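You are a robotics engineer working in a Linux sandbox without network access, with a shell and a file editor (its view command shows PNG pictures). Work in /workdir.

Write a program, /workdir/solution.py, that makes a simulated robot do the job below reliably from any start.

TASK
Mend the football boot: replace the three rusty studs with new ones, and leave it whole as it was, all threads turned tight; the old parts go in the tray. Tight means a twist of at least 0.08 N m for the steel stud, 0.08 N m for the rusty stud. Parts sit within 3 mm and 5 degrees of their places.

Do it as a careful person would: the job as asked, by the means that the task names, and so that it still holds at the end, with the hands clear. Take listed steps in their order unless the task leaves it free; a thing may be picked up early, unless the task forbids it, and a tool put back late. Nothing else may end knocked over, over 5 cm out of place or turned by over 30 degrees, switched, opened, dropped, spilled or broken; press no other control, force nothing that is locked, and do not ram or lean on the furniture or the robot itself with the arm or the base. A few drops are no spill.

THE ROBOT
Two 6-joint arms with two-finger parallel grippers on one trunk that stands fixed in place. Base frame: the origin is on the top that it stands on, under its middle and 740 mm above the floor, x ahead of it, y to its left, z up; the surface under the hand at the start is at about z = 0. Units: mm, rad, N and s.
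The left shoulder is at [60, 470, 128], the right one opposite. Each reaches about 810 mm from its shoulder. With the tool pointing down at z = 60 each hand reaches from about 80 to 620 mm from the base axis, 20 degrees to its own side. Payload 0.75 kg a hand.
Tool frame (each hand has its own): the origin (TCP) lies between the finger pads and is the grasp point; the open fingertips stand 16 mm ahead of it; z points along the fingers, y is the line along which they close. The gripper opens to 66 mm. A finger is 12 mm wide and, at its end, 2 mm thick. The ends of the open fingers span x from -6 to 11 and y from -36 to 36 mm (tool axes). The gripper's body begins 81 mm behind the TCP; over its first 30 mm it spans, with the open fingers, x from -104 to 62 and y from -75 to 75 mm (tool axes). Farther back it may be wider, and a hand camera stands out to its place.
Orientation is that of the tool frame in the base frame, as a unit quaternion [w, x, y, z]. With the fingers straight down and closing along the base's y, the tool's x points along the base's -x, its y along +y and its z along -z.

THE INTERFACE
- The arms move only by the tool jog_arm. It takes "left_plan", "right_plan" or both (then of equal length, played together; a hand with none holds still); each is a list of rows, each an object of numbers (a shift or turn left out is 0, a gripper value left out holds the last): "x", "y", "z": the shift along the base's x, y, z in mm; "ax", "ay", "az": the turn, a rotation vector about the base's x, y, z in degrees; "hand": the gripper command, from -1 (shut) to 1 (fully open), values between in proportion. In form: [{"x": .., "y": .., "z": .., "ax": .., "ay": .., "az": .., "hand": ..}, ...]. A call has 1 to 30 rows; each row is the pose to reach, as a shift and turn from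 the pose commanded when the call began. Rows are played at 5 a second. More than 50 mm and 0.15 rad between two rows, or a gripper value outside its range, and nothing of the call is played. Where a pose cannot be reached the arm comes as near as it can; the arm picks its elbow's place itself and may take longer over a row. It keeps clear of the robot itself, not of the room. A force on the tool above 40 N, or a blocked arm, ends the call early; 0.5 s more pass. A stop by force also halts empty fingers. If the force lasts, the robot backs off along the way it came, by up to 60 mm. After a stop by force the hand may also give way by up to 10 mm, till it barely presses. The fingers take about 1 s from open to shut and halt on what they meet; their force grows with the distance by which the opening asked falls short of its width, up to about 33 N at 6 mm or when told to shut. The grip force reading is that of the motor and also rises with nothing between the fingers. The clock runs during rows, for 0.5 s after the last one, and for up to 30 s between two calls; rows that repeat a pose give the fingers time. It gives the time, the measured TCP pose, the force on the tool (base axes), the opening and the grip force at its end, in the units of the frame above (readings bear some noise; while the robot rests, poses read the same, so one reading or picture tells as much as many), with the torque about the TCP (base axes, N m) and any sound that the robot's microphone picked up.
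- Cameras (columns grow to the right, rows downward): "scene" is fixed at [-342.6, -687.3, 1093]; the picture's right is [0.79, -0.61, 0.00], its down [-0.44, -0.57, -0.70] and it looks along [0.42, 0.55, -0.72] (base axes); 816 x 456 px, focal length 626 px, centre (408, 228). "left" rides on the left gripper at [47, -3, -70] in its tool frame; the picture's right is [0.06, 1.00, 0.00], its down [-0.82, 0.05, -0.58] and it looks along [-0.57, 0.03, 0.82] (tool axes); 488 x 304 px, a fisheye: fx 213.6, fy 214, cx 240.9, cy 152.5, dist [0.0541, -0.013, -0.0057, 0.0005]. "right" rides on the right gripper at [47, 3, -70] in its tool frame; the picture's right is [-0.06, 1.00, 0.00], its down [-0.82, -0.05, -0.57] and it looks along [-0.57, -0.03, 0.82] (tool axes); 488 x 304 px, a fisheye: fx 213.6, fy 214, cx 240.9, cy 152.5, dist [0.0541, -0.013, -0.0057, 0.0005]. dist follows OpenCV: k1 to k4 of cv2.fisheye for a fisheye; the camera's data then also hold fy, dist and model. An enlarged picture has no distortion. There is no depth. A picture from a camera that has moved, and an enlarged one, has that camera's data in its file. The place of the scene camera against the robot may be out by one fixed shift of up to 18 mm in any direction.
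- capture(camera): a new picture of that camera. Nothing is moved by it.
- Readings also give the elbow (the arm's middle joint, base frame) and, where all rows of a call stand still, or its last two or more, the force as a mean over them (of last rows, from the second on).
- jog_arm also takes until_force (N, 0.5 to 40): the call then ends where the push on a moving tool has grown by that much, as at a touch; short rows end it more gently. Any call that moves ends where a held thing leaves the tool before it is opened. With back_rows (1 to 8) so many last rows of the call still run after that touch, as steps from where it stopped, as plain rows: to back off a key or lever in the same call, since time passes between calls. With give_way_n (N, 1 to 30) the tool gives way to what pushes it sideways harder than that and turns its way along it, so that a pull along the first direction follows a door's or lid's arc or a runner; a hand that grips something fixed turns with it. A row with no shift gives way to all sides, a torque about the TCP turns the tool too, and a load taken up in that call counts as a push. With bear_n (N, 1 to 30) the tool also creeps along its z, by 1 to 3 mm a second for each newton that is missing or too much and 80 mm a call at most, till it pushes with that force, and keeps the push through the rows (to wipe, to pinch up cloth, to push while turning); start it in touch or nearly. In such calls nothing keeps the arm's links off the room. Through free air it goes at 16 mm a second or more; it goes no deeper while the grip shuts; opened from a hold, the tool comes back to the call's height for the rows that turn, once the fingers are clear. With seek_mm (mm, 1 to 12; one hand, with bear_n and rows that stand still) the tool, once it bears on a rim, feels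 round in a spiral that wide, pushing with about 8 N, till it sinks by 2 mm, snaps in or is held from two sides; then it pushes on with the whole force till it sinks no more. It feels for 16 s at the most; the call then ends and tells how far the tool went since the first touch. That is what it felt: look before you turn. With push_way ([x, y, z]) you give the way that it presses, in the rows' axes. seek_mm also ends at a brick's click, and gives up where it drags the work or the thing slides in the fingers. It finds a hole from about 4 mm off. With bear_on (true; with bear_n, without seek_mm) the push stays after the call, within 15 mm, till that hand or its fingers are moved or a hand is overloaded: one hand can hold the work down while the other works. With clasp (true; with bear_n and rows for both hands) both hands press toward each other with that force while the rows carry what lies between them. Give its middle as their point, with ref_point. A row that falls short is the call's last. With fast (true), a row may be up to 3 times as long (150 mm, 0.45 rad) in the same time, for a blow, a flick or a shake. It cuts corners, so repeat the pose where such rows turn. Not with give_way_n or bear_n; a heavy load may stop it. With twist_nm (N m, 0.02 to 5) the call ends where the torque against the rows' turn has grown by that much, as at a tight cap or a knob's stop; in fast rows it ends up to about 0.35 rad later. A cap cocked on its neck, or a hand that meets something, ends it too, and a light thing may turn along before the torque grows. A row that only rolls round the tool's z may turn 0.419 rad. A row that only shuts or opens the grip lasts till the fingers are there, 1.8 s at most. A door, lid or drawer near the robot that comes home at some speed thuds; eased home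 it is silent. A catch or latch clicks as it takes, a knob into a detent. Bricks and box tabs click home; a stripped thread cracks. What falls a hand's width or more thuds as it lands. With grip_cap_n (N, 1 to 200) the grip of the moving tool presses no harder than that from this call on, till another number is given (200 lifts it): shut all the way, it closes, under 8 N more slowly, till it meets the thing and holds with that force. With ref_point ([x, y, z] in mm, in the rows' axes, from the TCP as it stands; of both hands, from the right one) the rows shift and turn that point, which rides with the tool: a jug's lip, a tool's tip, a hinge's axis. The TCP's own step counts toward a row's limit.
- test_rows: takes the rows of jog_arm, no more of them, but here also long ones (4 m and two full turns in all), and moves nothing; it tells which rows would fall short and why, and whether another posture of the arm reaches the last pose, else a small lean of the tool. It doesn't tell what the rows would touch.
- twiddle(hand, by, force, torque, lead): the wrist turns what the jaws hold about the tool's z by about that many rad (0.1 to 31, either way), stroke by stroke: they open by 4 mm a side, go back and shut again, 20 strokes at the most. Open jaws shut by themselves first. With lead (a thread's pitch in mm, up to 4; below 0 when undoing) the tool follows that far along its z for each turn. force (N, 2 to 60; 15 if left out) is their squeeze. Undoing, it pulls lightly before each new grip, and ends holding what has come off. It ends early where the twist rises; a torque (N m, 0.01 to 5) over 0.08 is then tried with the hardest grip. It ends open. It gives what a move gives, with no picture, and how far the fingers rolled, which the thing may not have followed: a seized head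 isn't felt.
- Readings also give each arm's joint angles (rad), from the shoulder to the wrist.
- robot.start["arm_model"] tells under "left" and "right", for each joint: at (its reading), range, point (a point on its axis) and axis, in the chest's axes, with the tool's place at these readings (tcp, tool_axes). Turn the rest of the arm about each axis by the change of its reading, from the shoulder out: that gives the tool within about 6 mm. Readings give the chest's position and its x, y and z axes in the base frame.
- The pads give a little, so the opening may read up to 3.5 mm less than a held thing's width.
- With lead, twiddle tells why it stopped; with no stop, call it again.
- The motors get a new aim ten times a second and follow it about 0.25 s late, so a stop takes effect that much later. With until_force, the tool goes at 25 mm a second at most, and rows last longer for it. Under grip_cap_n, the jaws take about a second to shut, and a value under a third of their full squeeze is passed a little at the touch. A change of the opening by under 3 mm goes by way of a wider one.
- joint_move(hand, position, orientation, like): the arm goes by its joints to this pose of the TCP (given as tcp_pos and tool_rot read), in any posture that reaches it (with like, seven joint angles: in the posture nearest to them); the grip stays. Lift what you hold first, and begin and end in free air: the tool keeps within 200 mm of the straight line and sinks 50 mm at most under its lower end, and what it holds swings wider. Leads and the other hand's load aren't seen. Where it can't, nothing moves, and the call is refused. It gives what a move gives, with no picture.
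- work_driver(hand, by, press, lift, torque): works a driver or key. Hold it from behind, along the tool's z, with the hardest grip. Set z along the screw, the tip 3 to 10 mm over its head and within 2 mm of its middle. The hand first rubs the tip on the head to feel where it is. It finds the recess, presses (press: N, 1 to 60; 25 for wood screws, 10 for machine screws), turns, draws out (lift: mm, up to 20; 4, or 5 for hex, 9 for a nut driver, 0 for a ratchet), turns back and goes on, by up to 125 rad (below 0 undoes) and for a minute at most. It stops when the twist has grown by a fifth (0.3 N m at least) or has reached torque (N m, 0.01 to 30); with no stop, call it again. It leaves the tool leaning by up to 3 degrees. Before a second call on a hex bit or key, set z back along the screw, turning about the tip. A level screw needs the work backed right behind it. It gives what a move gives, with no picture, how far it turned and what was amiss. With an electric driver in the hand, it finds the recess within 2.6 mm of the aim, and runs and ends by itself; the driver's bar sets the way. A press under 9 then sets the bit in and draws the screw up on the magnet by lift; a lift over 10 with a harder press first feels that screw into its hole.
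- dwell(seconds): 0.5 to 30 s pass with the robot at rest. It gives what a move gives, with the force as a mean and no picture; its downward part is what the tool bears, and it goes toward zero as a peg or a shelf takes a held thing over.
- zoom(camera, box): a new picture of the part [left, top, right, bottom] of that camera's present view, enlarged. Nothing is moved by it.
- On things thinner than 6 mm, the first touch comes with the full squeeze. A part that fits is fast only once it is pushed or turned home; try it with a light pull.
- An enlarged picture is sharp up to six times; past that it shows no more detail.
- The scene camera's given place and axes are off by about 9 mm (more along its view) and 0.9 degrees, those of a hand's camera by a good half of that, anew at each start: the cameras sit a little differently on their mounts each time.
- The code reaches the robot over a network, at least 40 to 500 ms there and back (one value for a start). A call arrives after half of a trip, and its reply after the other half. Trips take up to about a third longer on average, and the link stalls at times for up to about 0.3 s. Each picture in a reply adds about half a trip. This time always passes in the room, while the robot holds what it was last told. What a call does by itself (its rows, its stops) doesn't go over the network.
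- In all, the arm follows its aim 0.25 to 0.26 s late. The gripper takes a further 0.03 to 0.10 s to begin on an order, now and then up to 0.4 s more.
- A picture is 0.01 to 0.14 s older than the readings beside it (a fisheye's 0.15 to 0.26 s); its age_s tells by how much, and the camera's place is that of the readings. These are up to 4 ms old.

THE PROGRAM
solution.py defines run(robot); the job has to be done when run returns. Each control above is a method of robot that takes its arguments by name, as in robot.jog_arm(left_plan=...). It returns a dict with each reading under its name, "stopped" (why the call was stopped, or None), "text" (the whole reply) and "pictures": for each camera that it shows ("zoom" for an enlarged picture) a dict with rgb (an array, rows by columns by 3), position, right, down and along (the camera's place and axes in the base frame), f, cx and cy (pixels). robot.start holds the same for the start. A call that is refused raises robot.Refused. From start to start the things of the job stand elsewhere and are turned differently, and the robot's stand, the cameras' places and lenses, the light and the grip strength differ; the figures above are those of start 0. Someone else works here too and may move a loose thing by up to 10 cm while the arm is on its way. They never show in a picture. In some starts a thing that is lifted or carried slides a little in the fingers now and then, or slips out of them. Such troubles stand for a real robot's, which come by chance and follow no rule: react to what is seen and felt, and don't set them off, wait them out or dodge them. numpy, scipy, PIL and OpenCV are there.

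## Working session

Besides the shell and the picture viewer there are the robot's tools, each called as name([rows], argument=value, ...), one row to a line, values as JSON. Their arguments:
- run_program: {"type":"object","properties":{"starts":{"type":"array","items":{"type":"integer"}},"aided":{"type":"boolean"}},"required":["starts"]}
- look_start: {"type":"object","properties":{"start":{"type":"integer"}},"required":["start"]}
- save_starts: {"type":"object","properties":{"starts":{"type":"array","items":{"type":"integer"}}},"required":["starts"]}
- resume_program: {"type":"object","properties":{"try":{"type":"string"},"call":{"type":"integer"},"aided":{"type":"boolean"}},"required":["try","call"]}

Start 0 reads:
time: 0.0
left_tcp_pos: [253.5, 139.4, 327.2]
left_tool_rot: [-0.003, 0.003, 1.0, 0.005]
left_wrist_force: [0.5, -0.5, 0.6]
left_moment: [0.0, 0.0, 0.0]
left_width: 66.0
left_gripper_force: 0.2
left_joint angles: [1.04, 0.162, 0.0, 1.025, 0.002, 1.967, 1.035]
left_elbow: [116.8, 378.0, 411.5]
right_tcp_pos: [277.9, -78.6, 326.3]
right_tool_rot: [-0.003, -0.003, 1.0, -0.007]
right_wrist_force: [0.3, 0.0, -0.5]
right_moment: [0.01, -0.01, 0.0]
right_width: 65.9
right_gripper_force: 0.2
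right_joint angles: [1.063, 0.534, 0.0, 0.433, 0.0, 2.19, 1.058]
right_elbow: [159.6, -292.0, 356.7]
chest position: [-0.0, -0.1, 128.0]
chest axes: [[1.0, 0.0, 0.0], [0.0, 1.0, 0.0], [0.0, 0.0, 1.0]]
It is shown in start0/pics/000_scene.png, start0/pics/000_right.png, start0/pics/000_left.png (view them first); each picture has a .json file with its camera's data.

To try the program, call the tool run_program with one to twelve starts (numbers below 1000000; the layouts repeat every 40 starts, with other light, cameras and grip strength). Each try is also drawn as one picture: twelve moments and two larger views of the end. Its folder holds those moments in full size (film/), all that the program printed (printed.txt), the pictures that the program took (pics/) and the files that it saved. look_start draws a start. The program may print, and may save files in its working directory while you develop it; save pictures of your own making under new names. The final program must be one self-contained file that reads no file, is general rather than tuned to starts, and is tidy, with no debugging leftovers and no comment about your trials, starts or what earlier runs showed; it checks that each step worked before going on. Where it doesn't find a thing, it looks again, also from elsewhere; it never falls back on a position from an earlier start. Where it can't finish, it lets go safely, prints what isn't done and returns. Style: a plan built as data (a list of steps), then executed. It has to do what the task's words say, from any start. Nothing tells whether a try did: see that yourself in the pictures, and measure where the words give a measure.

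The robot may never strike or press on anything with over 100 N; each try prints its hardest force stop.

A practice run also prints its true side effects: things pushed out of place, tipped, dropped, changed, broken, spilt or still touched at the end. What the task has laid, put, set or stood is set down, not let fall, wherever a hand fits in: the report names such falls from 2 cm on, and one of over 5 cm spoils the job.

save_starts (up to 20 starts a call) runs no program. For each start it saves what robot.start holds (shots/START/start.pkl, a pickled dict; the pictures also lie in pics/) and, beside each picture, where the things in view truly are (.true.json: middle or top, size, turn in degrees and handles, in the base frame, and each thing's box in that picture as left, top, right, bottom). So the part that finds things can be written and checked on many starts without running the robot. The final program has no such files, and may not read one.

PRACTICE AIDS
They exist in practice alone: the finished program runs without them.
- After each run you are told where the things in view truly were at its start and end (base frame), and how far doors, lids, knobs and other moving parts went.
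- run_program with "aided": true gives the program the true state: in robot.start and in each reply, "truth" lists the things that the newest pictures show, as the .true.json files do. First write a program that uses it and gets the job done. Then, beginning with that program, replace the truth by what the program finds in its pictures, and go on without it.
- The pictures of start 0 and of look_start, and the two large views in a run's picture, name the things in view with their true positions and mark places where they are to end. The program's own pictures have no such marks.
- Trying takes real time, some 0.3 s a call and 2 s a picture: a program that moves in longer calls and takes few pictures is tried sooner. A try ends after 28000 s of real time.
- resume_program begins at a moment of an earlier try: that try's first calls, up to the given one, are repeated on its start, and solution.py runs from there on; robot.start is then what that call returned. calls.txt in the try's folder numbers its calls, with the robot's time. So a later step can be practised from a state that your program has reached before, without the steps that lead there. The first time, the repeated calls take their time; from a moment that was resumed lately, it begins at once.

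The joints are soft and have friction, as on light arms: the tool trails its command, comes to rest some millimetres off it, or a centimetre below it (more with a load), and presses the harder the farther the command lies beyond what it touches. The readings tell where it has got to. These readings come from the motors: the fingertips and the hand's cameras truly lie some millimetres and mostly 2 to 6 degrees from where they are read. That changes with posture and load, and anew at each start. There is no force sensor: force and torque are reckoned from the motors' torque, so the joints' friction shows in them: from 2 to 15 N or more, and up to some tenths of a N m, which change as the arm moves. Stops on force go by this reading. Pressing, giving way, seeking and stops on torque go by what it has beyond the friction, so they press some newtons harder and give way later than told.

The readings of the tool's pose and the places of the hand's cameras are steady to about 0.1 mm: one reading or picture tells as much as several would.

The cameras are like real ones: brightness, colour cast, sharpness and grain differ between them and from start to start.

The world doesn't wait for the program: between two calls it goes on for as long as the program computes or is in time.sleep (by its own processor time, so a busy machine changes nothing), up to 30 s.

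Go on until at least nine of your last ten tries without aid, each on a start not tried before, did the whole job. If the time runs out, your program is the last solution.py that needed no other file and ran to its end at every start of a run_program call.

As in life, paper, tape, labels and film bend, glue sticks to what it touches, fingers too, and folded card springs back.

```bash
cd /workdir; ls -laR . | head -50; for f in start0/pics/*.json; do echo $f; cat $f; echo; done; nproc; free -g; python3 -c "import numpy, scipy, cv2, PIL; print(numpy.__version__, scipy.__version__, cv2.__version__, PIL.__version__)"; pip list 2>/dev/null | head -80
```

```text
.:
total 16
drwxr-xr-x  4 agent agent 4096 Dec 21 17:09 .
drwxr-xr-x 22 root  root  4096 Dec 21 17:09 ..
drwxr-xr-x  2 agent agent 4096 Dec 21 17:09 pics
drwxr-xr-x  3 agent agent 4096 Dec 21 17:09 start0

./pics:
total 8
drwxr-xr-x 2 agent agent 4096 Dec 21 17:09 .
drwxr-xr-x 4 agent agent 4096 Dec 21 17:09 ..

./start0:
total 12
drwxr-xr-x 3 agent agent 4096 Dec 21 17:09 .
drwxr-xr-x 4 agent agent 4096 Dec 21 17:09 ..
drwxr-xr-x 2 agent agent 4096 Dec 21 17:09 pics

./start0/pics:
total 888
drwxr-xr-x 2 agent agent   4096 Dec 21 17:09 .
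drwxr-xr-x 3 agent agent   4096 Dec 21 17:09 ..
-rw-r--r-- 1 agent agent    271 Jan  1  1970 000_left.json
-rw-r--r-- 1 agent agent 192370 Jan  1  1970 000_left.png
-rw-r--r-- 1 agent agent    271 Jan  1  1970 000_right.json
-rw-r--r-- 1 agent agent 190891 Jan  1  1970 000_right.png
-rw-r--r-- 1 agent agent    197 Jan  1  1970 000_scene.json
-rw-r--r-- 1 agent agent 501042 Jan  1  1970 000_scene.png
start0/pics/000_left.json
{"position": [207.3, 135.6, 396.2], "right": [-0.0551, 0.9984, 0.0109], "down": [0.8202, 0.0391, 0.5707], "along": [0.5694, 0.0404, -0.8211], "f": 213.6, "cx": 240.9, "cy": 152.5, "fy": 214.0, "dist": [0.0541, -0.013, -0.0057, 0.0005], "model": "fisheye", "age_s": 0.167}
start0/pics/000_right.json
{"position": [230.8, -74.8, 396.2], "right": [0.0548, 0.9984, -0.0139], "down": [0.8207, -0.0371, 0.5702], "along": [0.5687, -0.0427, -0.8215], "f": 213.6, "cx": 240.9, "cy": 152.5, "fy": 214.0, "dist": [0.0541, -0.013, -0.0057, 0.0005], "model": "fisheye", "age_s": 0.2}
start0/pics/000_scene.json
{"position": [-342.6, -687.3, 1093.0], "right": [0.7927, -0.6096, 0.0], "down": [-0.438, -0.5696, -0.6954], "along": [0.4239, 0.5513, -0.7186], "f": 626.4, "cx": 408.0, "cy": 228.0, "age_s": 0.102}
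2
               total        used        free      shared  buff/cache   available
Mem:               3           0           3           0           0           3
Swap:              0           0           0
2.3.5 1.16.1 4.12.0 12.3.0
```

View /workdir/start0/pics/000_scene.png

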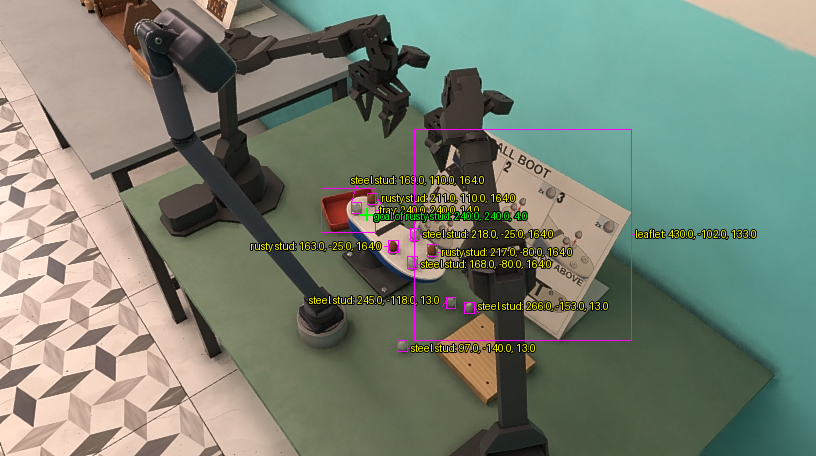

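View /workdir/start0/pics/000_right.png

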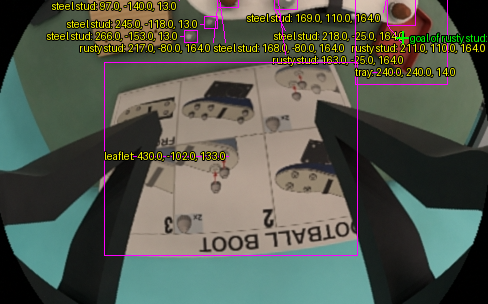

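View /workdir/start0/pics/000_left.png

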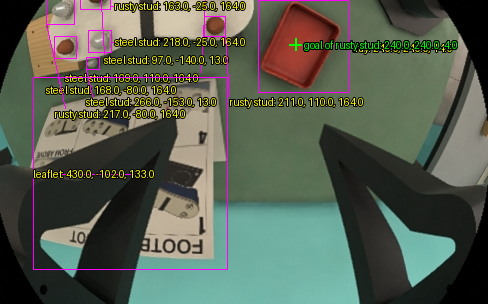

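save_starts(starts=[0,1,2,3,4,5,6,7,8,9,10,11,12,13,14,15,16,17,18,19])

```text
shots/0: start.pkl, pics/000_scene.true.json, pics/000_right.true.json, pics/000_left.true.json
shots/1: start.pkl, pics/000_scene.true.json, pics/000_right.true.json, pics/000_left.true.json
shots/2: start.pkl, pics/000_scene.true.json, pics/000_right.true.json, pics/000_left.true.json
shots/3: start.pkl, pics/000_scene.true.json, pics/000_right.true.json, pics/000_left.true.json
shots/4: start.pkl, pics/000_scene.true.json, pics/000_right.true.json, pics/000_left.true.json
shots/5: start.pkl, pics/000_scene.true.json, pics/000_right.true.json, pics/000_left.true.json
shots/6: start.pkl, pics/000_scene.true.json, pics/000_right.true.json, pics/000_left.true.json
shots/7: start.pkl, pics/000_scene.true.json, pics/000_right.true.json, pics/000_left.true.json
shots/8: start.pkl, pics/000_scene.true.json, pics/000_right.true.json, pics/000_left.true.json
shots/9: start.pkl, pics/000_scene.true.json, pics/000_right.true.json, pics/000_left.true.json
shots/10: start.pkl, pics/000_scene.true.json, pics/000_right.true.json, pics/000_left.true.json
shots/11: start.pkl, pics/000_scene.true.json, pics/000_right.true.json, pics/000_left.true.json
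shots/12: start.pkl, pics/000_scene.true.json, pics/000_right.true.json, pics/000_left.true.json
shots/13: start.pkl, pics/000_scene.true.json, pics/000_right.true.json, pics/000_left.true.json
shots/14: start.pkl, pics/000_scene.true.json, pics/000_right.true.json, pics/000_left.true.json
shots/15: start.pkl, pics/000_scene.true.json, pics/000_right.true.json, pics/000_left.true.json
shots/16: start.pkl, pics/000_scene.true.json, pics/000_right.true.json, pics/000_left.true.json
shots/17: start.pkl, pics/000_scene.true.json, pics/000_right.true.json, pics/000_left.true.json
shots/18: start.pkl, pics/000_scene.true.json, pics/000_right.true.json, pics/000_left.true.json
shots/19: start.pkl, pics/000_scene.true.json, pics/000_right.true.json, pics/000_left.true.json
```

look_start(start=1)

```text
time: 0.0
left_tcp_pos: [300.6, 470.6, 325.1]
left_tool_rot: [-0.005, 0.001, 1.0, 0.0]
left_wrist_force: [1.4, -0.2, 0.6]
left_moment: [0.01, 0.01, 0.01]
left_width: 66.0
left_gripper_force: 0.1
left_joint angles: [-0.002, -0.333, 0.0, 1.587, 0.0, 1.901, -0.003]
left_elbow: [17.9, 470.5, 432.1]
right_tcp_pos: [309.4, -170.0, 326.6]
right_tool_rot: [-0.005, -0.003, 1.0, -0.006]
right_wrist_force: [-0.5, -0.5, 0.9]
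right_moment: [0.03, 0.02, 0.01]
right_width: 66.0
right_gripper_force: 0.1
right_joint angles: [0.878, 0.195, 0.0, 0.979, 0.0, 1.983, 0.871]
right_elbow: [138.5, -379.8, 409.9]
chest position: [-0.1, -0.1, 128.1]
chest axes: [[1.0, -0.0002, 0.0], [0.0002, 1.0, 0.0], [0.0, 0.0, 1.0]]
pictures: runs/002_start1/pics/000_scene.png, runs/002_start1/pics/000_right.png, runs/002_start1/pics/000_left.png
```

save_starts(starts=[20,21,22,23,24,25,26,27,28,29,30,31,32,33,34,35,36,37,38,39])

```text
shots/20: start.pkl, pics/000_scene.true.json, pics/000_right.true.json, pics/000_left.true.json
shots/21: start.pkl, pics/000_scene.true.json, pics/000_right.true.json, pics/000_left.true.json
shots/22: start.pkl, pics/000_scene.true.json, pics/000_right.true.json, pics/000_left.true.json
shots/23: start.pkl, pics/000_scene.true.json, pics/000_right.true.json, pics/000_left.true.json
shots/24: start.pkl, pics/000_scene.true.json, pics/000_right.true.json, pics/000_left.true.json
shots/25: start.pkl, pics/000_scene.true.json, pics/000_right.true.json, pics/000_left.true.json
shots/26: start.pkl, pics/000_scene.true.json, pics/000_right.true.json, pics/000_left.true.json
shots/27: start.pkl, pics/000_scene.true.json, pics/000_right.true.json, pics/000_left.true.json
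shots/28: start.pkl, pics/000_scene.true.json, pics/000_right.true.json, pics/000_left.true.json
shots/29: start.pkl, pics/000_scene.true.json, pics/000_right.true.json, pics/000_left.true.json
shots/30: start.pkl, pics/000_scene.true.json, pics/000_right.true.json, pics/000_left.true.json
shots/31: start.pkl, pics/000_scene.true.json, pics/000_right.true.json, pics/000_left.true.json
shots/32: start.pkl, pics/000_scene.true.json, pics/000_right.true.json, pics/000_left.true.json
shots/33: start.pkl, pics/000_scene.true.json, pics/000_right.true.json, pics/000_left.true.json
shots/34: start.pkl, pics/000_scene.true.json, pics/000_right.true.json, pics/000_left.true.json
shots/35: start.pkl, pics/000_scene.true.json, pics/000_right.true.json, pics/000_left.true.json
shots/36: start.pkl, pics/000_scene.true.json, pics/000_right.true.json, pics/000_left.true.json
shots/37: start.pkl, pics/000_scene.true.json, pics/000_right.true.json, pics/000_left.true.json
shots/38: start.pkl, pics/000_scene.true.json, pics/000_right.true.json, pics/000_left.true.json
shots/39: start.pkl, pics/000_scene.true.json, pics/000_right.true.json, pics/000_left.true.json
```

```bash
cd /workdir; ls shots/0 shots/0/pics; cat shots/0/pics/000_scene.true.json; python3 -c "
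import pickle
d=pickle.load(open('shots/0/start.pkl','rb'))
for k,v in d.items():
    if k=='pictures':
        for c,p in v.items(): print(c,{a:(b if a!='rgb' else b.shape) for a,b in p.items()})
    else: print(k,repr(v))
"
```

```text
shots/0:
pics
start.pkl

shots/0/pics:
000_left.json
000_left.png
000_left.true.json
000_right.json
000_right.png
000_right.true.json
000_scene.json
000_scene.png
000_scene.true.json
{"time_s": 0.0, "things": [{"name": "steel stud", "centre": [169.0, 110.0, 164.0], "size": [19.0, 19.0, 26.0], "yaw": -90.0, "tilt": 0, "foot_top_z": [151.0, 177.0], "box": [351, 202, 361, 213]}, {"name": "steel stud", "centre": [245.0, -118.0, 13.0], "size": [19.0, 19.0, 26.0], "yaw": 5.0, "tilt": 0, "foot_top_z": [0.0, 26.0], "box": [446, 297, 455, 308]}, {"name": "steel stud", "centre": [97.0, -140.0, 13.0], "size": [19.0, 19.0, 26.0], "yaw": -70.0, "tilt": 0, "foot_top_z": [0.0, 26.0], "box": [397, 340, 407, 351]}, {"name": "steel stud", "centre": [218.0, -25.0, 164.0], "size": [19.0, 19.0, 26.0], "yaw": -90.0, "tilt": 0, "foot_top_z": [151.0, 177.0], "box": [410, 228, 419, 240]}, {"name": "steel stud", "centre": [168.0, -80.0, 164.0], "size": [19.0, 19.0, 26.0], "yaw": -90.0, "tilt": 0, "foot_top_z": [151.0, 177.0], "box": [407, 256, 417, 268]}, {"name": "steel stud", "centre": [266.0, -153.0, 13.0], "size": [19.0, 19.0, 26.0], "yaw": -178.0, "tilt": 0, "foot_top_z": [0.0, 26.0], "box": [464, 302, 474, 313]}, {"name": "rusty stud", "centre": [211.0, 110.0, 164.0], "size": [19.0, 19.0, 26.0], "yaw": -90.0, "tilt": 0, "foot_top_z": [151.0, 177.0], "box": [367, 193, 377, 204]}, {"name": "rusty stud", "centre": [163.0, -25.0, 164.0], "size": [19.0, 19.0, 26.0], "yaw": -90.0, "tilt": 0, "foot_top_z": [151.0, 177.0], "box": [388, 240, 398, 252]}, {"name": "rusty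 stud", "centre": [217.0, -80.0, 164.0], "size": [19.0, 19.0, 26.0], "yaw": -90.0, "tilt": 0, "foot_top_z": [151.0, 177.0], "box": [427, 244, 437, 256]}, {"name": "scrap tray", "top": [240.0, 240.0, 4.0], "size": [124.0, 94.0], "yaw": 160.0}, {"name": "leaflet", "centre": [430.0, -102.0, 133.0], "size": [420.0, 193.0, 265.0], "yaw": -83.0, "tilt": 0, "foot_top_z": [0.0, 265.0], "box": [414, 129, 631, 340]}, {"name": "tray", "centre": [240.0, 240.0, 14.0], "size": [130.0, 100.0, 28.0], "yaw": 160.0, "tilt": 0, "foot_top_z": [0.0, 28.0], "box": [321, 188, 375, 232]}]}stopped None
text 'time: 0.0\nleft_tcp_pos: [253.5, 139.4, 327.2]\nleft_tool_rot: [-0.003, 0.003, 1.0, 0.005]\nleft_wrist_force: [0.5, -0.5, 0.6]\nleft_moment: [0.0, 0.0, 0.0]\nleft_width: 66.0\nleft_gripper_force: 0.2\nleft_joint angles: [1.04, 0.162, 0.0, 1.025, 0.002, 1.967, 1.035]\nleft_elbow: [116.8, 378.0, 411.5]\nright_tcp_pos: [277.9, -78.6, 326.3]\nright_tool_rot: [-0.003, -0.003, 1.0, -0.007]\nright_wrist_force: [0.3, 0.0, -0.5]\nright_moment: [0.01, -0.01, 0.0]\nright_width: 65.9\nright_gripper_force: 0.2\nright_joint angles: [1.063, 0.534, 0.0, 0.433, 0.0, 2.19, 1.058]\nright_elbow: [159.6, -292.0, 356.7]\nchest position: [-0.0, -0.1, 128.0]\nchest axes: [[1.0, 0.0, 0.0], [0.0, 1.0, 0.0], [0.0, 0.0, 1.0]]'
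time 0.0
left_tcp_pos [253.5, 139.4, 327.2]
left_tool_rot [-0.003, 0.003, 1.0, 0.005]
left_wrist_force [0.5, -0.5, 0.6]
left_moment [0.0, 0.0, 0.0]
left_width 66.0
left_gripper_force 0.2
left_joint angles [1.04, 0.162, 0.0, 1.025, 0.002, 1.967, 1.035]
left_elbow [116.8, 378.0, 411.5]
right_tcp_pos [277.9, -78.6, 326.3]
right_tool_rot [-0.003, -0.003, 1.0, -0.007]
right_wrist_force [0.3, 0.0, -0.5]
right_moment [0.01, -0.01, 0.0]
right_width 65.9
right_gripper_force 0.2
right_joint angles [1.063, 0.534, 0.0, 0.433, 0.0, 2.19, 1.058]
right_elbow [159.6, -292.0, 356.7]
chest position [-0.0, -0.1, 128.0]
chest axes [[1.0, 0.0, 0.0], [0.0, 1.0, 0.0], [0.0, 0.0, 1.0]]
scene {'position': array([-342.6, -687.3, 1093. ]), 'right': array([ 0.7927, -0.6096,  0.    ]), 'down': array([-0.438 , -0.5696, -0.6954]), 'along': array([ 0.4239,  0.5513, -0.7186]), 'f': 626.4, 'cx': 408.0, 'cy': 228.0, 'age_s': 0.102, 'rgb': (456, 816, 3)}
right {'position': array([230.8, -74.8, 396.2]), 'right': array([ 0.0548,  0.9984, -0.0139]), 'down': array([ 0.8207, -0.0371,  0.5702]), 'along': array([ 0.5687, -0.0427, -0.8215]), 'f': 213.6, 'cx': 240.9, 'cy': 152.5, 'fy': 214.0, 'dist': array([ 0.0541, -0.013 , -0.0057,  0.0005]), 'model': 'fisheye', 'age_s': 0.2, 'rgb': (304, 488, 3)}
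left {'position': array([207.3, 135.6, 396.2]), 'right': array([-0.0551,  0.9984,  0.0109]), 'down': array([0.8202, 0.0391, 0.5707]), 'along': array([ 0.5694,  0.0404, -0.8211]), 'f': 213.6, 'cx': 240.9, 'cy': 152.5, 'fy': 214.0, 'dist': array([ 0.0541, -0.013 , -0.0057,  0.0005]), 'model': 'fisheye', 'age_s': 0.167, 'rgb': (304, 488, 3)}
arm_model {'left': {'at': [1.04057, 0.16301, 0.0, 1.02364, 0.00105, 1.96768, 1.03568], 'range': [[-3.05433, 3.05433], [-1.81514, 1.22173], [0.0, 0.0], [0.03491, 3.10669], [-3.05433, 3.05433], [-1.8326, 2.19911], [-3.05433, 3.05433]], 'point': [[60.0, 470.0, -48.0], [60.0, 470.0, 0.0], [60.0, 470.0, 0.0], [114.4, 377.3, 286.4], [208.1, 217.3, 361.3], [255.0, 137.4, 398.8], [254.3, 138.5, 294.1]], 'axis': [[0.0, 0.0, -1.0], [0.8627, 0.5058, 0.0], [0.0, 0.0, 0.0], [0.8627, 0.5058, 0.0], [-0.4689, 0.7998, -0.3747], [0.8628, 0.5055, -0.0009], [0.0073, -0.0106, 0.9999]], 'slides': [False, False, False, False, False, False, False], 'tcp': [253.6, 139.5, 199.1], 'tool_axes': [[-1.0, 0.0044, 0.0066], [0.0045, 0.9999, 0.0106], [-0.0065, 0.0106, -0.9999]]}, 'right': {'at': [1.06256, 0.53477, 0.0, 0.43232, 0.00017, 2.19039, 1.05715], 'range': [[-3.05433, 3.05433], [-1.81514, 1.22173], [0.0, 0.0], [0.03491, 3.10669], [-3.05433, 3.05433], [-1.8326, 2.19911], [-3.05433, 3.05433]], 'point': [[60.0, -470.0, -48.0], [60.0, -470.0, 0.0], [60.0, -470.0, 0.0], [159.3, -291.7, 227.8], [239.5, -147.8, 341.3], [279.5, -75.9, 398.1], [278.7, -77.4, 293.4]], 'axis': [[0.0, 0.0, 1.0], [-0.8736, 0.4867, 0.0], [0.0, 0.0, 0.0], [-0.8736, 0.4867, 0.0], [0.4006, 0.7192, 0.5677], [-0.8736, 0.4866, 0.0002], [-0.0078, -0.0138, -0.9999]], 'slides': [False, False, False, False, False, False, False], 'tcp': [278.0, -78.7, 198.4], 'tool_axes': [[-1.0, -0.0046, 0.0071], [-0.0047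, 0.9999, -0.0137], [-0.0071, -0.0138, -0.9999]]}}
```

View /workdir/runs/002_start1/pics/000_scene.png

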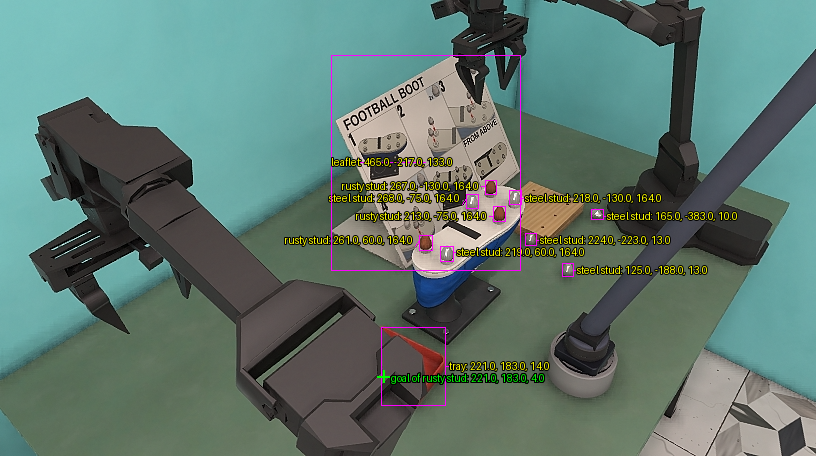

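```bash
cd /workdir; cat > tab.py <<'E'
import json,pickle,numpy as np
for s in range(40):
    d=pickle.load(open(f'shots/{s}/start.pkl','rb'))
    T={}
    for c in ('scene','left','right'):
        for t in json.load(open(f'shots/{s}/pics/000_{c}.true.json'))['things']:
            T[(t['name'],tuple(t.get('centre',t.get('top'))))]=t
    p=d['pictures']['scene']
    print('==',s,'cam',p['position'],round(p['f']),'L',d['left_tcp_pos'],'R',d['right_tcp_pos'])
    on=[(k[0][0],)+tuple(int(x) for x in k[1]) for k in T if 'stud' in k[0] and k[1][2]>60]
    print('   boot',sorted(on,key=lambda a:(a[2],a[1])), set(t['yaw'] for k,t in T.items() if 'stud' in k[0] and k[1][2]>60))
    print('   loose',[(k[0][0],tuple(int(x) for x in k[1]),t['yaw'],t['tilt']) for k,t in T.items() if 'stud' in k[0] and k[1][2]<=60])
    print('   other',[(k[0],tuple(int(x) for x in k[1]),t['yaw'],t['size']) for k,t in T.items() if 'stud' not in k[0] and k[0]!='scrap tray'])
E
python3 tab.py
```

```text
== 0 cam [-342.6 -687.3 1093. ] 626 L [253.5, 139.4, 327.2] R [277.9, -78.6, 326.3]
   boot [('s', 168, -80, 164), ('r', 217, -80, 164), ('r', 163, -25, 164), ('s', 218, -25, 164), ('s', 169, 110, 164), ('r', 211, 110, 164)] {-90.0}
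   loose [('s', (245, -118, 13), 5.0, 0), ('s', (97, -140, 13), -70.0, 0), ('s', (266, -153, 13), -178.0, 0)]
   other [('leaflet', (430, -102, 133), -83.0, [420.0, 193.0, 265.0]), ('tray', (240, 240, 14), 160.0, [130.0, 100.0, 28.0])]
== 1 cam [-213.9  649.5  795.1] 626 L [300.6, 470.6, 325.1] R [309.4, -170.0, 326.6]
   boot [('s', 218, -130, 164), ('r', 267, -130, 164), ('r', 213, -75, 164), ('s', 268, -75, 164), ('s', 219, 60, 164), ('r', 261, 60, 164)] {-90.0}
   loose [('s', (165, -383, 10), 77.0, 90), ('s', (224, -223, 13), 12.0, 0), ('s', (125, -188, 13), 91.0, 0)]
   other [('leaflet', (465, -217, 133), -88.0, [420.0, 193.0, 265.0]), ('tray', (221, 183, 14), 6.0, [130.0, 100.0, 28.0])]
== 2 cam [-244.1  651.1  659.4] 528 L [308.1, 173.7, 327.0] R [266.3, -112.1, 326.4]
   boot [('s', 218, -80, 164), ('r', 267, -80, 164), ('r', 213, -25, 164), ('s', 268, -25, 164), ('s', 219, 110, 164), ('r', 261, 110, 164)] {-90.0}
   loose [('s', (183, -385, 13), 41.0, 0), ('s', (122, -163, 13), -22.0, 0), ('s', (132, -79, 13), 132.0, 0)]
   other [('tray', (246, 287, 14), -97.0, [130.0, 100.0, 28.0]), ('leaflet', (462, -327, 133), -106.0, [420.0, 193.0, 265.0])]
== 3 cam [ -29.9  -75.9 1046. ] 587 L [260.1, 126.6, 326.8] R [275.5, -86.4, 326.4]
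   boot [('s', 268, -80, 164), ('r', 317, -80, 164), ('r', 263, -25, 164), ('s', 318, -25, 164), ('s', 269, 110, 164), ('r', 311, 110, 164)] {-90.0}
   loose [('s', (409, -55, 13), 55.0, 0), ('s', (216, -61, 13), -85.0, 0), ('s', (246, -370, 13), 126.0, 0)]
   other [('tray', (153, 101, 14), -153.0, [130.0, 100.0, 28.0]), ('leaflet', (570, -188, 133), -88.0, [420.0, 193.0, 265.0])]
== 4 cam [-377.7  709.3 1079.7] 626 L [256.2, 134.1, 326.7] R [301.0, -469.9, 325.0]
   boot [('s', 168, -80, 164), ('r', 217, -80, 164), ('r', 163, -25, 164), ('s', 218, -25, 164), ('s', 169, 110, 164), ('r', 211, 110, 164)] {-90.0}
   loose [('s', (89, -241, 13), -80.0, 0), ('s', (290, -162, 13), 42.0, 0), ('s', (98, -86, 13), -125.0, 0)]
   other [('tray', (233, 302, 14), -73.0, [130.0, 100.0, 28.0]), ('leaflet', (479, -218, 133), -97.0, [420.0, 193.0, 265.0])]
== 5 cam [-185.5  526.4  908.1] 551 L [301.0, 469.7, 325.1] R [289.4, -203.3, 327.0]
   boot [('s', 268, -130, 164), ('r', 317, -130, 164), ('r', 263, -75, 164), ('s', 318, -75, 164), ('s', 269, 60, 164), ('r', 311, 60, 164)] {-90.0}
   loose [('s', (416, -74, 13), 47.0, 0), ('s', (297, -436, 13), 72.0, 0), ('s', (407, -385, 10), -126.0, 114)]
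   other [('leaflet', (557, -253, 133), -92.0, [420.0, 193.0, 265.0]), ('tray', (213, 212, 14), -87.0, [130.0, 100.0, 28.0])]
== 6 cam [-577.3 -654.8  815.3] 626 L [267.5, 108.8, 326.3] R [269.4, -105.4, 326.2]
   boot [('s', 218, -130, 164), ('r', 267, -130, 164), ('r', 213, -75, 164), ('s', 268, -75, 164), ('s', 219, 60, 164), ('r', 261, 60, 164)] {-90.0}
   loose [('s', (178, -231, 13), -108.0, 0), ('s', (151, -32, 13), 135.0, 0), ('s', (134, -183, 13), -170.0, 0)]
   other [('tray', (302, 175, 14), 6.0, [130.0, 100.0, 28.0]), ('leaflet', (491, -173, 133), -108.0, [420.0, 193.0, 265.0])]
== 7 cam [-198.5  422.8 1040.8] 626 L [300.9, 469.7, 345.3] R [300.2, -186.6, 349.7]
   boot [('s', 268, -180, 164), ('r', 317, -180, 164), ('r', 263, -125, 164), ('s', 318, -125, 164), ('s', 269, 10, 164), ('r', 311, 10, 164)] {-90.0}
   loose [('s', (309, -484, 13), -106.0, 0), ('s', (189, -207, 13), -94.0, 0), ('s', (227, -330, 13), 95.0, 0)]
   other [('leaflet', (506, -341, 133), -90.0, [420.0, 193.0, 265.0]), ('tray', (354, 213, 14), -96.0, [130.0, 100.0, 28.0])]
== 8 cam [-419.  -526.8  755.6] 611 L [306.6, 285.5, 359.4] R [300.7, -469.6, 325.2]
   boot [('s', 218, 20, 164), ('r', 267, 20, 164), ('r', 213, 75, 164), ('s', 268, 75, 164), ('s', 219, 210, 164), ('r', 261, 210, 164)] {-90.0}
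   loose [('s', (317, 103, 13), 21.0, 0), ('s', (133, -248, 13), 133.0, 0), ('s', (185, -53, 13), -9.0, 0)]
   other [('tray', (239, 364, 14), -79.0, [130.0, 100.0, 28.0]), ('leaflet', (509, -180, 133), -100.0, [420.0, 193.0, 265.0])]
== 9 cam [-449.7  391.6 1195.1] 626 L [275.3, 87.6, 326.2] R [267.3, -109.6, 326.6]
   boot [('s', 218, -130, 164), ('r', 267, -130, 164), ('r', 213, -75, 164), ('s', 268, -75, 164), ('s', 219, 60, 164), ('r', 261, 60, 164)] {-90.0}
   loose [('s', (115, -173, 13), -90.0, 0), ('s', (357, -82, 13), -142.0, 0), ('s', (201, -165, 13), -178.0, 0)]
   other [('tray', (205, 170, 14), 37.0, [130.0, 100.0, 28.0]), ('leaflet', (478, -400, 133), -82.0, [420.0, 193.0, 265.0])]
== 10 cam [-172.7  638.9  663.4] 471 L [298.0, 190.7, 327.3] R [278.2, -77.6, 326.3]
   boot [('s', 168, -80, 164), ('r', 217, -80, 164), ('r', 163, -25, 164), ('s', 218, -25, 164), ('s', 169, 110, 164), ('r', 211, 110, 164)] {-90.0}
   loose [('s', (257, -173, 13), -39.0, 0), ('s', (84, -107, 13), -174.0, 0), ('s', (95, -272, 10), 36.0, 114)]
   other [('leaflet', (469, -300, 133), -99.0, [420.0, 193.0, 265.0]), ('tray', (17, 174, 14), 12.0, [130.0, 100.0, 28.0])]
== 11 cam [-555.   634.8  940.5] 626 L [286.2, 208.1, 327.1] R [300.6, -470.4, 324.8]
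   boot [('s', 268, -30, 164), ('r', 317, -30, 164), ('r', 263, 25, 164), ('s', 318, 25, 164), ('s', 269, 160, 164), ('r', 311, 160, 164)] {-90.0}
   loose [('s', (194, -318, 13), -176.0, 0), ('s', (217, -255, 9), -87.0, 90), ('s', (380, -108, 13), 179.0, 0)]
   other [('tray', (310, 314, 14), -126.0, [130.0, 100.0, 28.0])]
== 12 cam [-194.5   85.2 1359.5] 626 L [278.1, 78.5, 326.3] R [268.1, -106.5, 326.5]
   boot [('s', 268, -80, 164), ('r', 317, -80, 164), ('r', 263, -25, 164), ('s', 318, -25, 164), ('s', 269, 110, 164), ('r', 311, 110, 164)] {-90.0}
   loose [('s', (283, -143, 13), 55.0, 0), ('s', (297, -397, 13), 68.0, 0), ('s', (195, -71, 13), -117.0, 0)]
   other [('tray', (210, 257, 14), -89.0, [130.0, 100.0, 28.0]), ('leaflet', (614, -153, 133), -87.0, [420.0, 193.0, 265.0])]
== 13 cam [-490.5  540.2  693.9] 597 L [300.6, 470.4, 325.1] R [254.6, -136.4, 326.6]
   boot [('s', 218, -130, 164), ('r', 267, -130, 164), ('r', 213, -75, 164), ('s', 268, -75, 164), ('s', 219, 60, 164), ('r', 261, 60, 164)] {-90.0}
   loose [('s', (306, 62, 13), -128.0, 0), ('s', (184, -218, 13), -60.0, 0), ('s', (139, -359, 13), 115.0, 0)]
   other [('leaflet', (461, -205, 133), -73.0, [420.0, 193.0, 265.0]), ('tray', (173, 245, 14), -112.0, [130.0, 100.0, 28.0])]
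== 14 cam [-274.5  534.5  783.8] 512 L [260.0, 125.5, 327.0] R [268.8, -106.6, 326.2]
   boot [('s', 268, -80, 164), ('r', 317, -80, 164), ('r', 263, -25, 164), ('s', 318, -25, 164), ('s', 269, 110, 164), ('r', 311, 110, 164)] {-90.0}
   loose [('s', (374, -123, 13), 40.0, 0), ('s', (216, -297, 13), 65.0, 0), ('s', (200, -173, 13), -168.0, 0)]
   other [('tray', (208, 275, 14), -121.0, [130.0, 100.0, 28.0]), ('leaflet', (554, -313, 133), -85.0, [420.0, 193.0, 265.0])]
== 15 cam [ -27.5 -478.1  894.3] 626 L [254.9, 136.5, 327.4] R [278.6, -77.3, 325.4]
   boot [('s', 268, -80, 164), ('r', 317, -80, 164), ('r', 263, -25, 164), ('s', 318, -25, 164), ('s', 269, 110, 164), ('r', 311, 110, 164)] {-90.0}
   loose [('s', (405, -252, 10), -83.0, 114), ('s', (207, -4, 13), -112.0, 0)]
   other [('tray', (423, 117, 14), 0.0, [130.0, 100.0, 28.0]), ('leaflet', (546, -198, 133), -95.0, [420.0, 193.0, 265.0])]
== 16 cam [-339.3  476.7  810.7] 545 L [292.9, 198.0, 327.2] R [300.4, -470.1, 324.9]
   boot [('s', 218, -30, 164), ('r', 267, -30, 164), ('r', 213, 25, 164), ('s', 268, 25, 164), ('s', 219, 160, 164), ('r', 261, 160, 164)] {-90.0}
   loose [('s', (151, -305, 13), -116.0, 0), ('s', (171, -265, 13), -37.0, 0), ('s', (347, -108, 13), -70.0, 0)]
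   other [('tray', (230, 341, 14), -113.0, [130.0, 100.0, 28.0]), ('leaflet', (508, -213, 133), -81.0, [420.0, 193.0, 265.0])]
== 17 cam [-183.4 -601.6  820.1] 624 L [264.5, 116.4, 327.0] R [272.8, -95.3, 326.3]
   boot [('s', 268, -80, 164), ('r', 317, -80, 164), ('r', 263, -25, 164), ('s', 318, -25, 164), ('s', 269, 110, 164), ('r', 311, 110, 164)] {-90.0}
   loose [('s', (222, -238, 13), -12.0, 0), ('s', (185, -268, 9), 87.0, 90)]
   other [('tray', (292, 309, 14), -125.0, [130.0, 100.0, 28.0]), ('leaflet', (578, -256, 133), -91.0, [420.0, 193.0, 265.0])]
== 18 cam [-232.8 -626.5 1214.3] 626 L [277.7, 80.0, 326.3] R [289.8, -204.2, 327.0]
   boot [('s', 268, -180, 164), ('r', 317, -180, 164), ('r', 263, -125, 164), ('s', 318, -125, 164), ('s', 269, 10, 164), ('r', 311, 10, 164)] {-90.0}
   loose [('s', (228, -363, 13), -16.0, 0), ('s', (219, -15, 13), 41.0, 0), ('s', (170, -225, 13), -167.0, 0)]
   other [('tray', (357, 159, 14), -64.0, [130.0, 100.0, 28.0]), ('leaflet', (530, -321, 133), -104.0, [420.0, 193.0, 265.0])]
== 19 cam [-305.4  506.9  896. ] 535 L [281.1, 215.4, 327.5] R [300.6, -469.5, 325.2]
   boot [('s', 168, -30, 164), ('r', 217, -30, 164), ('r', 163, 25, 164), ('s', 218, 25, 164), ('s', 169, 160, 164), ('r', 211, 160, 164)] {-90.0}
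   loose [('s', (237, -124, 13), -180.0, 0), ('s', (94, -301, 13), -96.0, 0), ('s', (225, -318, 13), 61.0, 0)]
   other [('tray', (258, 370, 14), -79.0, [130.0, 100.0, 28.0]), ('leaflet', (452, -108, 133), -80.0, [420.0, 193.0, 265.0])]
== 20 cam [-110.6 -399.8  880.3] 484 L [275.5, 86.6, 326.5] R [292.7, -198.0, 328.0]
   boot [('s', 268, -130, 164), ('r', 317, -130, 164), ('r', 263, -75, 164), ('s', 318, -75, 164), ('s', 269, 60, 164), ('r', 311, 60, 164)] {-90.0}
   loose [('s', (209, -300, 13), 77.0, 0), ('s', (175, -244, 13), -39.0, 0)]
   other [('leaflet', (510, -145, 133), -91.0, [420.0, 193.0, 265.0]), ('tray', (410, 167, 14), -79.0, [130.0, 100.0, 28.0])]
== 21 cam [-367.9  473.4  696.1] 544 L [278.9, 76.6, 326.1] R [256.7, -132.9, 327.0]
   boot [('s', 218, -130, 164), ('r', 267, -130, 164), ('r', 213, -75, 164), ('s', 268, -75, 164), ('s', 219, 60, 164), ('r', 261, 60, 164)] {-90.0}
   loose [('s', (174, -298, 13), 95.0, 0), ('s', (146, -93, 13), 46.0, 0), ('s', (171, -32, 13), 25.0, 0)]
   other [('leaflet', (480, -196, 133), -89.0, [420.0, 193.0, 265.0]), ('tray', (119, 175, 14), -90.0, [130.0, 100.0, 28.0])]
== 22 cam [-192.7 -630.1  851.7] 626 L [316.3, 274.4, 327.3] R [300.3, -470.5, 324.6]
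   boot [('s', 218, -30, 164), ('r', 267, -30, 164), ('r', 213, 25, 164), ('s', 268, 25, 164), ('s', 219, 160, 164), ('r', 261, 160, 164)] {-90.0}
   loose [('s', (172, 97, 10), 176.0, 114), ('s', (125, 53, 13), -131.0, 0), ('s', (304, -39, 13), 47.0, 0)]
   other [('tray', (146, 273, 14), -113.0, [130.0, 100.0, 28.0]), ('leaflet', (506, -251, 133), -83.0, [420.0, 193.0, 265.0])]
== 23 cam [ -92.3 -520.8 1042.1] 618 L [300.7, 470.2, 324.8] R [313.7, -277.0, 327.4]
   boot [('s', 268, -130, 164), ('r', 317, -130, 164), ('r', 263, -75, 164), ('s', 318, -75, 164), ('s', 269, 60, 164), ('r', 311, 60, 164)] {-90.0}
   loose [('s', (194, -224, 13), 20.0, 0), ('s', (234, -283, 13), -36.0, 0), ('s', (372, -417, 10), -1.0, 114)]
   other [('leaflet', (574, -300, 133), -82.0, [420.0, 193.0, 265.0])]
== 24 cam [-1803.4  1604.2  1345. ] 626 L [275.6, 85.8, 326.4] R [293.2, -197.2, 327.5]
   boot [('s', 218, -130, 164), ('r', 267, -130, 164), ('r', 213, -75, 164), ('s', 268, -75, 164), ('s', 219, 60, 164), ('r', 261, 60, 164)] {-90.0}
   loose [('s', (146, -227, 13), 78.0, 0), ('s', (159, -266, 13), 153.0, 0), ('s', (355, -102, 13), 16.0, 0)]
   other [('leaflet', (454, -359, 133), -82.0, [420.0, 193.0, 265.0]), ('tray', (134, 261, 14), -111.0, [130.0, 100.0, 28.0])]
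== 25 cam [-382.4 -534.7  868.1] 626 L [296.9, 384.9, 327.7] R [300.5, -470.7, 325.4]
   boot [('s', 168, 20, 164), ('r', 217, 20, 164), ('r', 163, 75, 164), ('s', 218, 75, 164), ('s', 169, 210, 164), ('r', 211, 210, 164)] {-90.0}
   loose [('s', (127, -146, 13), 146.0, 0), ('s', (64, -124, 13), 29.0, 0), ('s', (252, 26, 13), -113.0, 0)]
   other [('tray', (318, 372, 14), -67.0, [130.0, 100.0, 28.0]), ('leaflet', (457, -153, 133), -103.0, [420.0, 193.0, 265.0])]
== 26 cam [ -76.3 -468.4  964.5] 626 L [319.6, 371.9, 327.6] R [300.7, -469.8, 325.0]
   boot [('s', 268, 20, 164), ('r', 317, 20, 164), ('r', 263, 75, 164), ('s', 318, 75, 164), ('s', 269, 210, 164), ('r', 311, 210, 164)] {-90.0}
   loose [('s', (413, 111, 13), -178.0, 0), ('s', (352, -57, 13), -29.0, 0), ('s', (282, -72, 13), 145.0, 0)]
   other [('tray', (314, 324, 14), -12.0, [130.0, 100.0, 28.0])]
== 27 cam [-255.1  332.2 1005.7] 626 L [300.4, 469.6, 325.1] R [277.6, -218.6, 353.6]
   boot [('s', 268, -180, 164), ('r', 317, -180, 164), ('r', 263, -125, 164), ('s', 318, -125, 164), ('s', 269, 10, 164), ('r', 311, 10, 164)] {-90.0}
   loose [('s', (225, -394, 13), 62.0, 0), ('s', (394, -238, 13), 143.0, 0), ('s', (428, -312, 10), -32.0, 114)]
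   other [('leaflet', (562, -293, 133), -80.0, [420.0, 193.0, 265.0]), ('tray', (402, 207, 14), -95.0, [130.0, 100.0, 28.0])]
== 28 cam [-397.1  421.   843.7] 626 L [301.1, 469.6, 346.3] R [290.2, -201.7, 350.8]
   boot [('s', 268, -130, 164), ('r', 317, -130, 164), ('r', 263, -75, 164), ('s', 318, -75, 164), ('s', 269, 60, 164), ('r', 311, 60, 164)] {-90.0}
   loose [('s', (200, -341, 13), 119.0, 0), ('s', (218, -446, 13), 117.0, 0), ('s', (227, -392, 13), -155.0, 0)]
   other [('leaflet', (496, -281, 133), -82.0, [420.0, 193.0, 265.0])]
== 29 cam [-555.9 -632.7 1083.2] 626 L [267.3, 110.4, 326.7] R [307.7, -173.6, 327.0]
   boot [('s', 168, -80, 164), ('r', 217, -80, 164), ('r', 163, -25, 164), ('s', 218, -25, 164), ('s', 169, 110, 164), ('r', 211, 110, 164)] {-90.0}
   loose [('s', (275, 2, 13), -81.0, 0), ('s', (174, -363, 13), -168.0, 0), ('s', (212, -362, 9), -179.0, 90)]
   other [('leaflet', (453, -316, 133), -104.0, [420.0, 193.0, 265.0]), ('tray', (124, 244, 14), -57.0, [130.0, 100.0, 28.0])]
== 30 cam [-249.8  455.6 1027.8] 626 L [300.6, 470.5, 324.6] R [279.9, -215.4, 327.7]
   boot [('s', 218, -130, 164), ('r', 267, -130, 164), ('r', 213, -75, 164), ('s', 268, -75, 164), ('s', 219, 60, 164), ('r', 261, 60, 164)] {-90.0}
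   loose [('s', (114, -240, 13), 171.0, 0), ('s', (151, -238, 13), 124.0, 0), ('s', (201, -203, 13), -34.0, 0)]
   other [('leaflet', (528, -371, 133), -88.0, [420.0, 193.0, 265.0])]
== 31 cam [-237.1 -635.3  794.9] 626 L [273.2, 225.2, 327.5] R [300.9, -469.7, 325.0]
   boot [('s', 218, -30, 164), ('r', 267, -30, 164), ('r', 213, 25, 164), ('s', 268, 25, 164), ('s', 219, 160, 164), ('r', 261, 160, 164)] {-90.0}
   loose [('s', (143, -116, 13), -62.0, 0), ('s', (295, -110, 9), -178.0, 90), ('s', (345, 6, 13), 35.0, 0)]
   other [('tray', (355, 321, 14), -68.0, [130.0, 100.0, 28.0])]
== 32 cam [-352.9  244.6  845.9] 611 L [305.8, 177.7, 327.1] R [300.9, -470.4, 325.2]
   boot [('s', 268, -30, 164), ('r', 317, -30, 164), ('r', 263, 25, 164), ('s', 318, 25, 164), ('s', 269, 160, 164), ('r', 311, 160, 164)] {-90.0}
   loose [('s', (281, -118, 13), 20.0, 0), ('s', (407, -193, 10), 62.0, 114), ('s', (194, -180, 13), 17.0, 0)]
   other [('tray', (131, 142, 14), 94.0, [130.0, 100.0, 28.0]), ('leaflet', (573, -275, 133), -77.0, [420.0, 193.0, 265.0])]
== 33 cam [-518.7 -655.7 1096.1] 626 L [300.5, 469.8, 324.7] R [303.5, -180.8, 327.1]
   boot [('s', 268, -130, 164), ('r', 317, -130, 164), ('r', 263, -75, 164), ('s', 318, -75, 164), ('s', 269, 60, 164), ('r', 311, 60, 164)] {-90.0}
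   loose [('s', (170, -357, 13), 97.0, 0), ('s', (196, -57, 13), -123.0, 0), ('s', (191, -315, 13), -78.0, 0)]
   other [('leaflet', (519, -277, 133), -94.0, [420.0, 193.0, 265.0]), ('tray', (237, 173, 14), -85.0, [130.0, 100.0, 28.0])]
== 34 cam [-353.4 -513.2  794.1] 607 L [304.8, 179.7, 326.8] R [300.2, -469.9, 325.0]
   boot [('s', 268, -30, 164), ('r', 317, -30, 164), ('r', 263, 25, 164), ('s', 318, 25, 164), ('s', 269, 160, 164), ('r', 311, 160, 164)] {-90.0}
   loose [('s', (357, -12, 13), 102.0, 0), ('s', (211, -303, 13), 59.0, 0), ('s', (178, -164, 13), 128.0, 0)]
   other [('tray', (166, 236, 14), -121.0, [130.0, 100.0, 28.0]), ('leaflet', (513, -214, 133), -98.0, [420.0, 193.0, 265.0])]
== 35 cam [-181.5 -564.4  896.4] 562 L [277.9, 79.6, 326.5] R [264.4, -116.6, 327.0]
   boot [('s', 218, -80, 164), ('r', 267, -80, 164), ('r', 213, -25, 164), ('s', 268, -25, 164), ('s', 219, 110, 164), ('r', 261, 110, 164)] {-90.0}
   loose [('s', (254, -155, 13), -164.0, 0), ('s', (154, -220, 13), 106.0, 0), ('s', (183, -402, 13), -126.0, 0)]
   other [('tray', (407, 24, 14), 88.0, [130.0, 100.0, 28.0]), ('leaflet', (561, -276, 133), -90.0, [420.0, 193.0, 265.0])]
== 36 cam [-370.8 -431.7  952.9] 605 L [304.7, 180.4, 326.6] R [300.6, -469.9, 325.1]
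   boot [('s', 168, -80, 164), ('r', 217, -80, 164), ('r', 163, -25, 164), ('s', 218, -25, 164), ('s', 169, 110, 164), ('r', 211, 110, 164)] {-90.0}
   loose [('s', (233, -172, 13), -26.0, 0), ('s', (63, -227, 13), 30.0, 0), ('s', (186, -384, 13), -122.0, 0)]
   other [('leaflet', (388, -263, 133), -92.0, [420.0, 193.0, 265.0]), ('tray', (247, 306, 14), -76.0, [130.0, 100.0, 28.0])]
== 37 cam [-104.2 -603.1  909. ] 626 L [266.3, 233.6, 355.0] R [300.7, -469.6, 325.1]
   boot [('s', 218, -30, 164), ('r', 267, -30, 164), ('r', 213, 25, 164), ('s', 268, 25, 164), ('s', 219, 160, 164), ('r', 261, 160, 164)] {-90.0}
   loose [('s', (304, -26, 13), 20.0, 0), ('s', (167, -15, 13), -35.0, 0), ('s', (151, -187, 13), -171.0, 0)]
   other [('tray', (124, 270, 14), -70.0, [130.0, 100.0, 28.0])]
== 38 cam [-524.4 -754.7  920.1] 626 L [264.5, 117.2, 326.9] R [264.5, -116.4, 326.4]
   boot [('s', 268, -80, 164), ('r', 317, -80, 164), ('r', 263, -25, 164), ('s', 318, -25, 164), ('s', 269, 110, 164), ('r', 311, 110, 164)] {-90.0}
   loose [('s', (223, -38, 13), 55.0, 0), ('s', (221, -153, 13), -16.0, 0), ('s', (169, -301, 13), -90.0, 0)]
   other [('tray', (398, 197, 14), -76.0, [130.0, 100.0, 28.0]), ('leaflet', (569, -300, 133), -99.0, [420.0, 193.0, 265.0])]
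== 39 cam [-492.5  893.8  495.6] 626 L [272.4, 95.1, 326.6] R [254.5, -135.7, 326.6]
   boot [('s', 268, -130, 164), ('r', 317, -130, 164), ('r', 263, -75, 164), ('s', 318, -75, 164), ('s', 269, 60, 164), ('r', 311, 60, 164)] {-90.0}
   loose [('s', (372, -17, 13), 90.0, 0), ('s', (359, -220, 13), 30.0, 0), ('s', (228, -278, 13), -117.0, 0)]
   other [('tray', (191, 177, 14), -67.0, [130.0, 100.0, 28.0]), ('leaflet', (522, -172, 133), -96.0, [420.0, 193.0, 265.0])]
```

```bash
cd /workdir; mkdir -p v; cat > mont.py <<'E'
import sys,cv2,numpy as np
def mont(ims,cols,out,scale=1):
    ims=[cv2.resize(i,None,fx=scale,fy=scale,interpolation=cv2.INTER_CUBIC if scale>1 else cv2.INTER_AREA) if scale!=1 else i for i in ims]
    h=max(i.shape[0] for i in ims);w=max(i.shape[1] for i in ims)
    rows=(len(ims)+cols-1)//cols
    M=np.zeros((rows*h,cols*w,3),np.uint8)
    for k,i in enumerate(ims):
        M[k//cols*h:k//cols*h+i.shape[0],k%cols*w:k%cols*w+i.shape[1]]=i
    cv2.imwrite(out,M)
if __name__=='__main__':
    out,cols,scale=sys.argv[1],int(sys.argv[2]),float(sys.argv[3])
    ims=[]
    for f in sys.argv[4:]:
        i=cv2.imread(f); 
        cv2.putText(i,'/'.join(f.split('/')[-3:]).replace('pics/','')[-34:],(3,12),0,0.4,(0,255,255),1)
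        ims.append(i)
    mont(ims,cols,out,scale)
E
python3 mont.py v/a.png 2 1 shots/{2,3,5,10,24,39}/pics/000_scene.png
```

```text
(no output)
```

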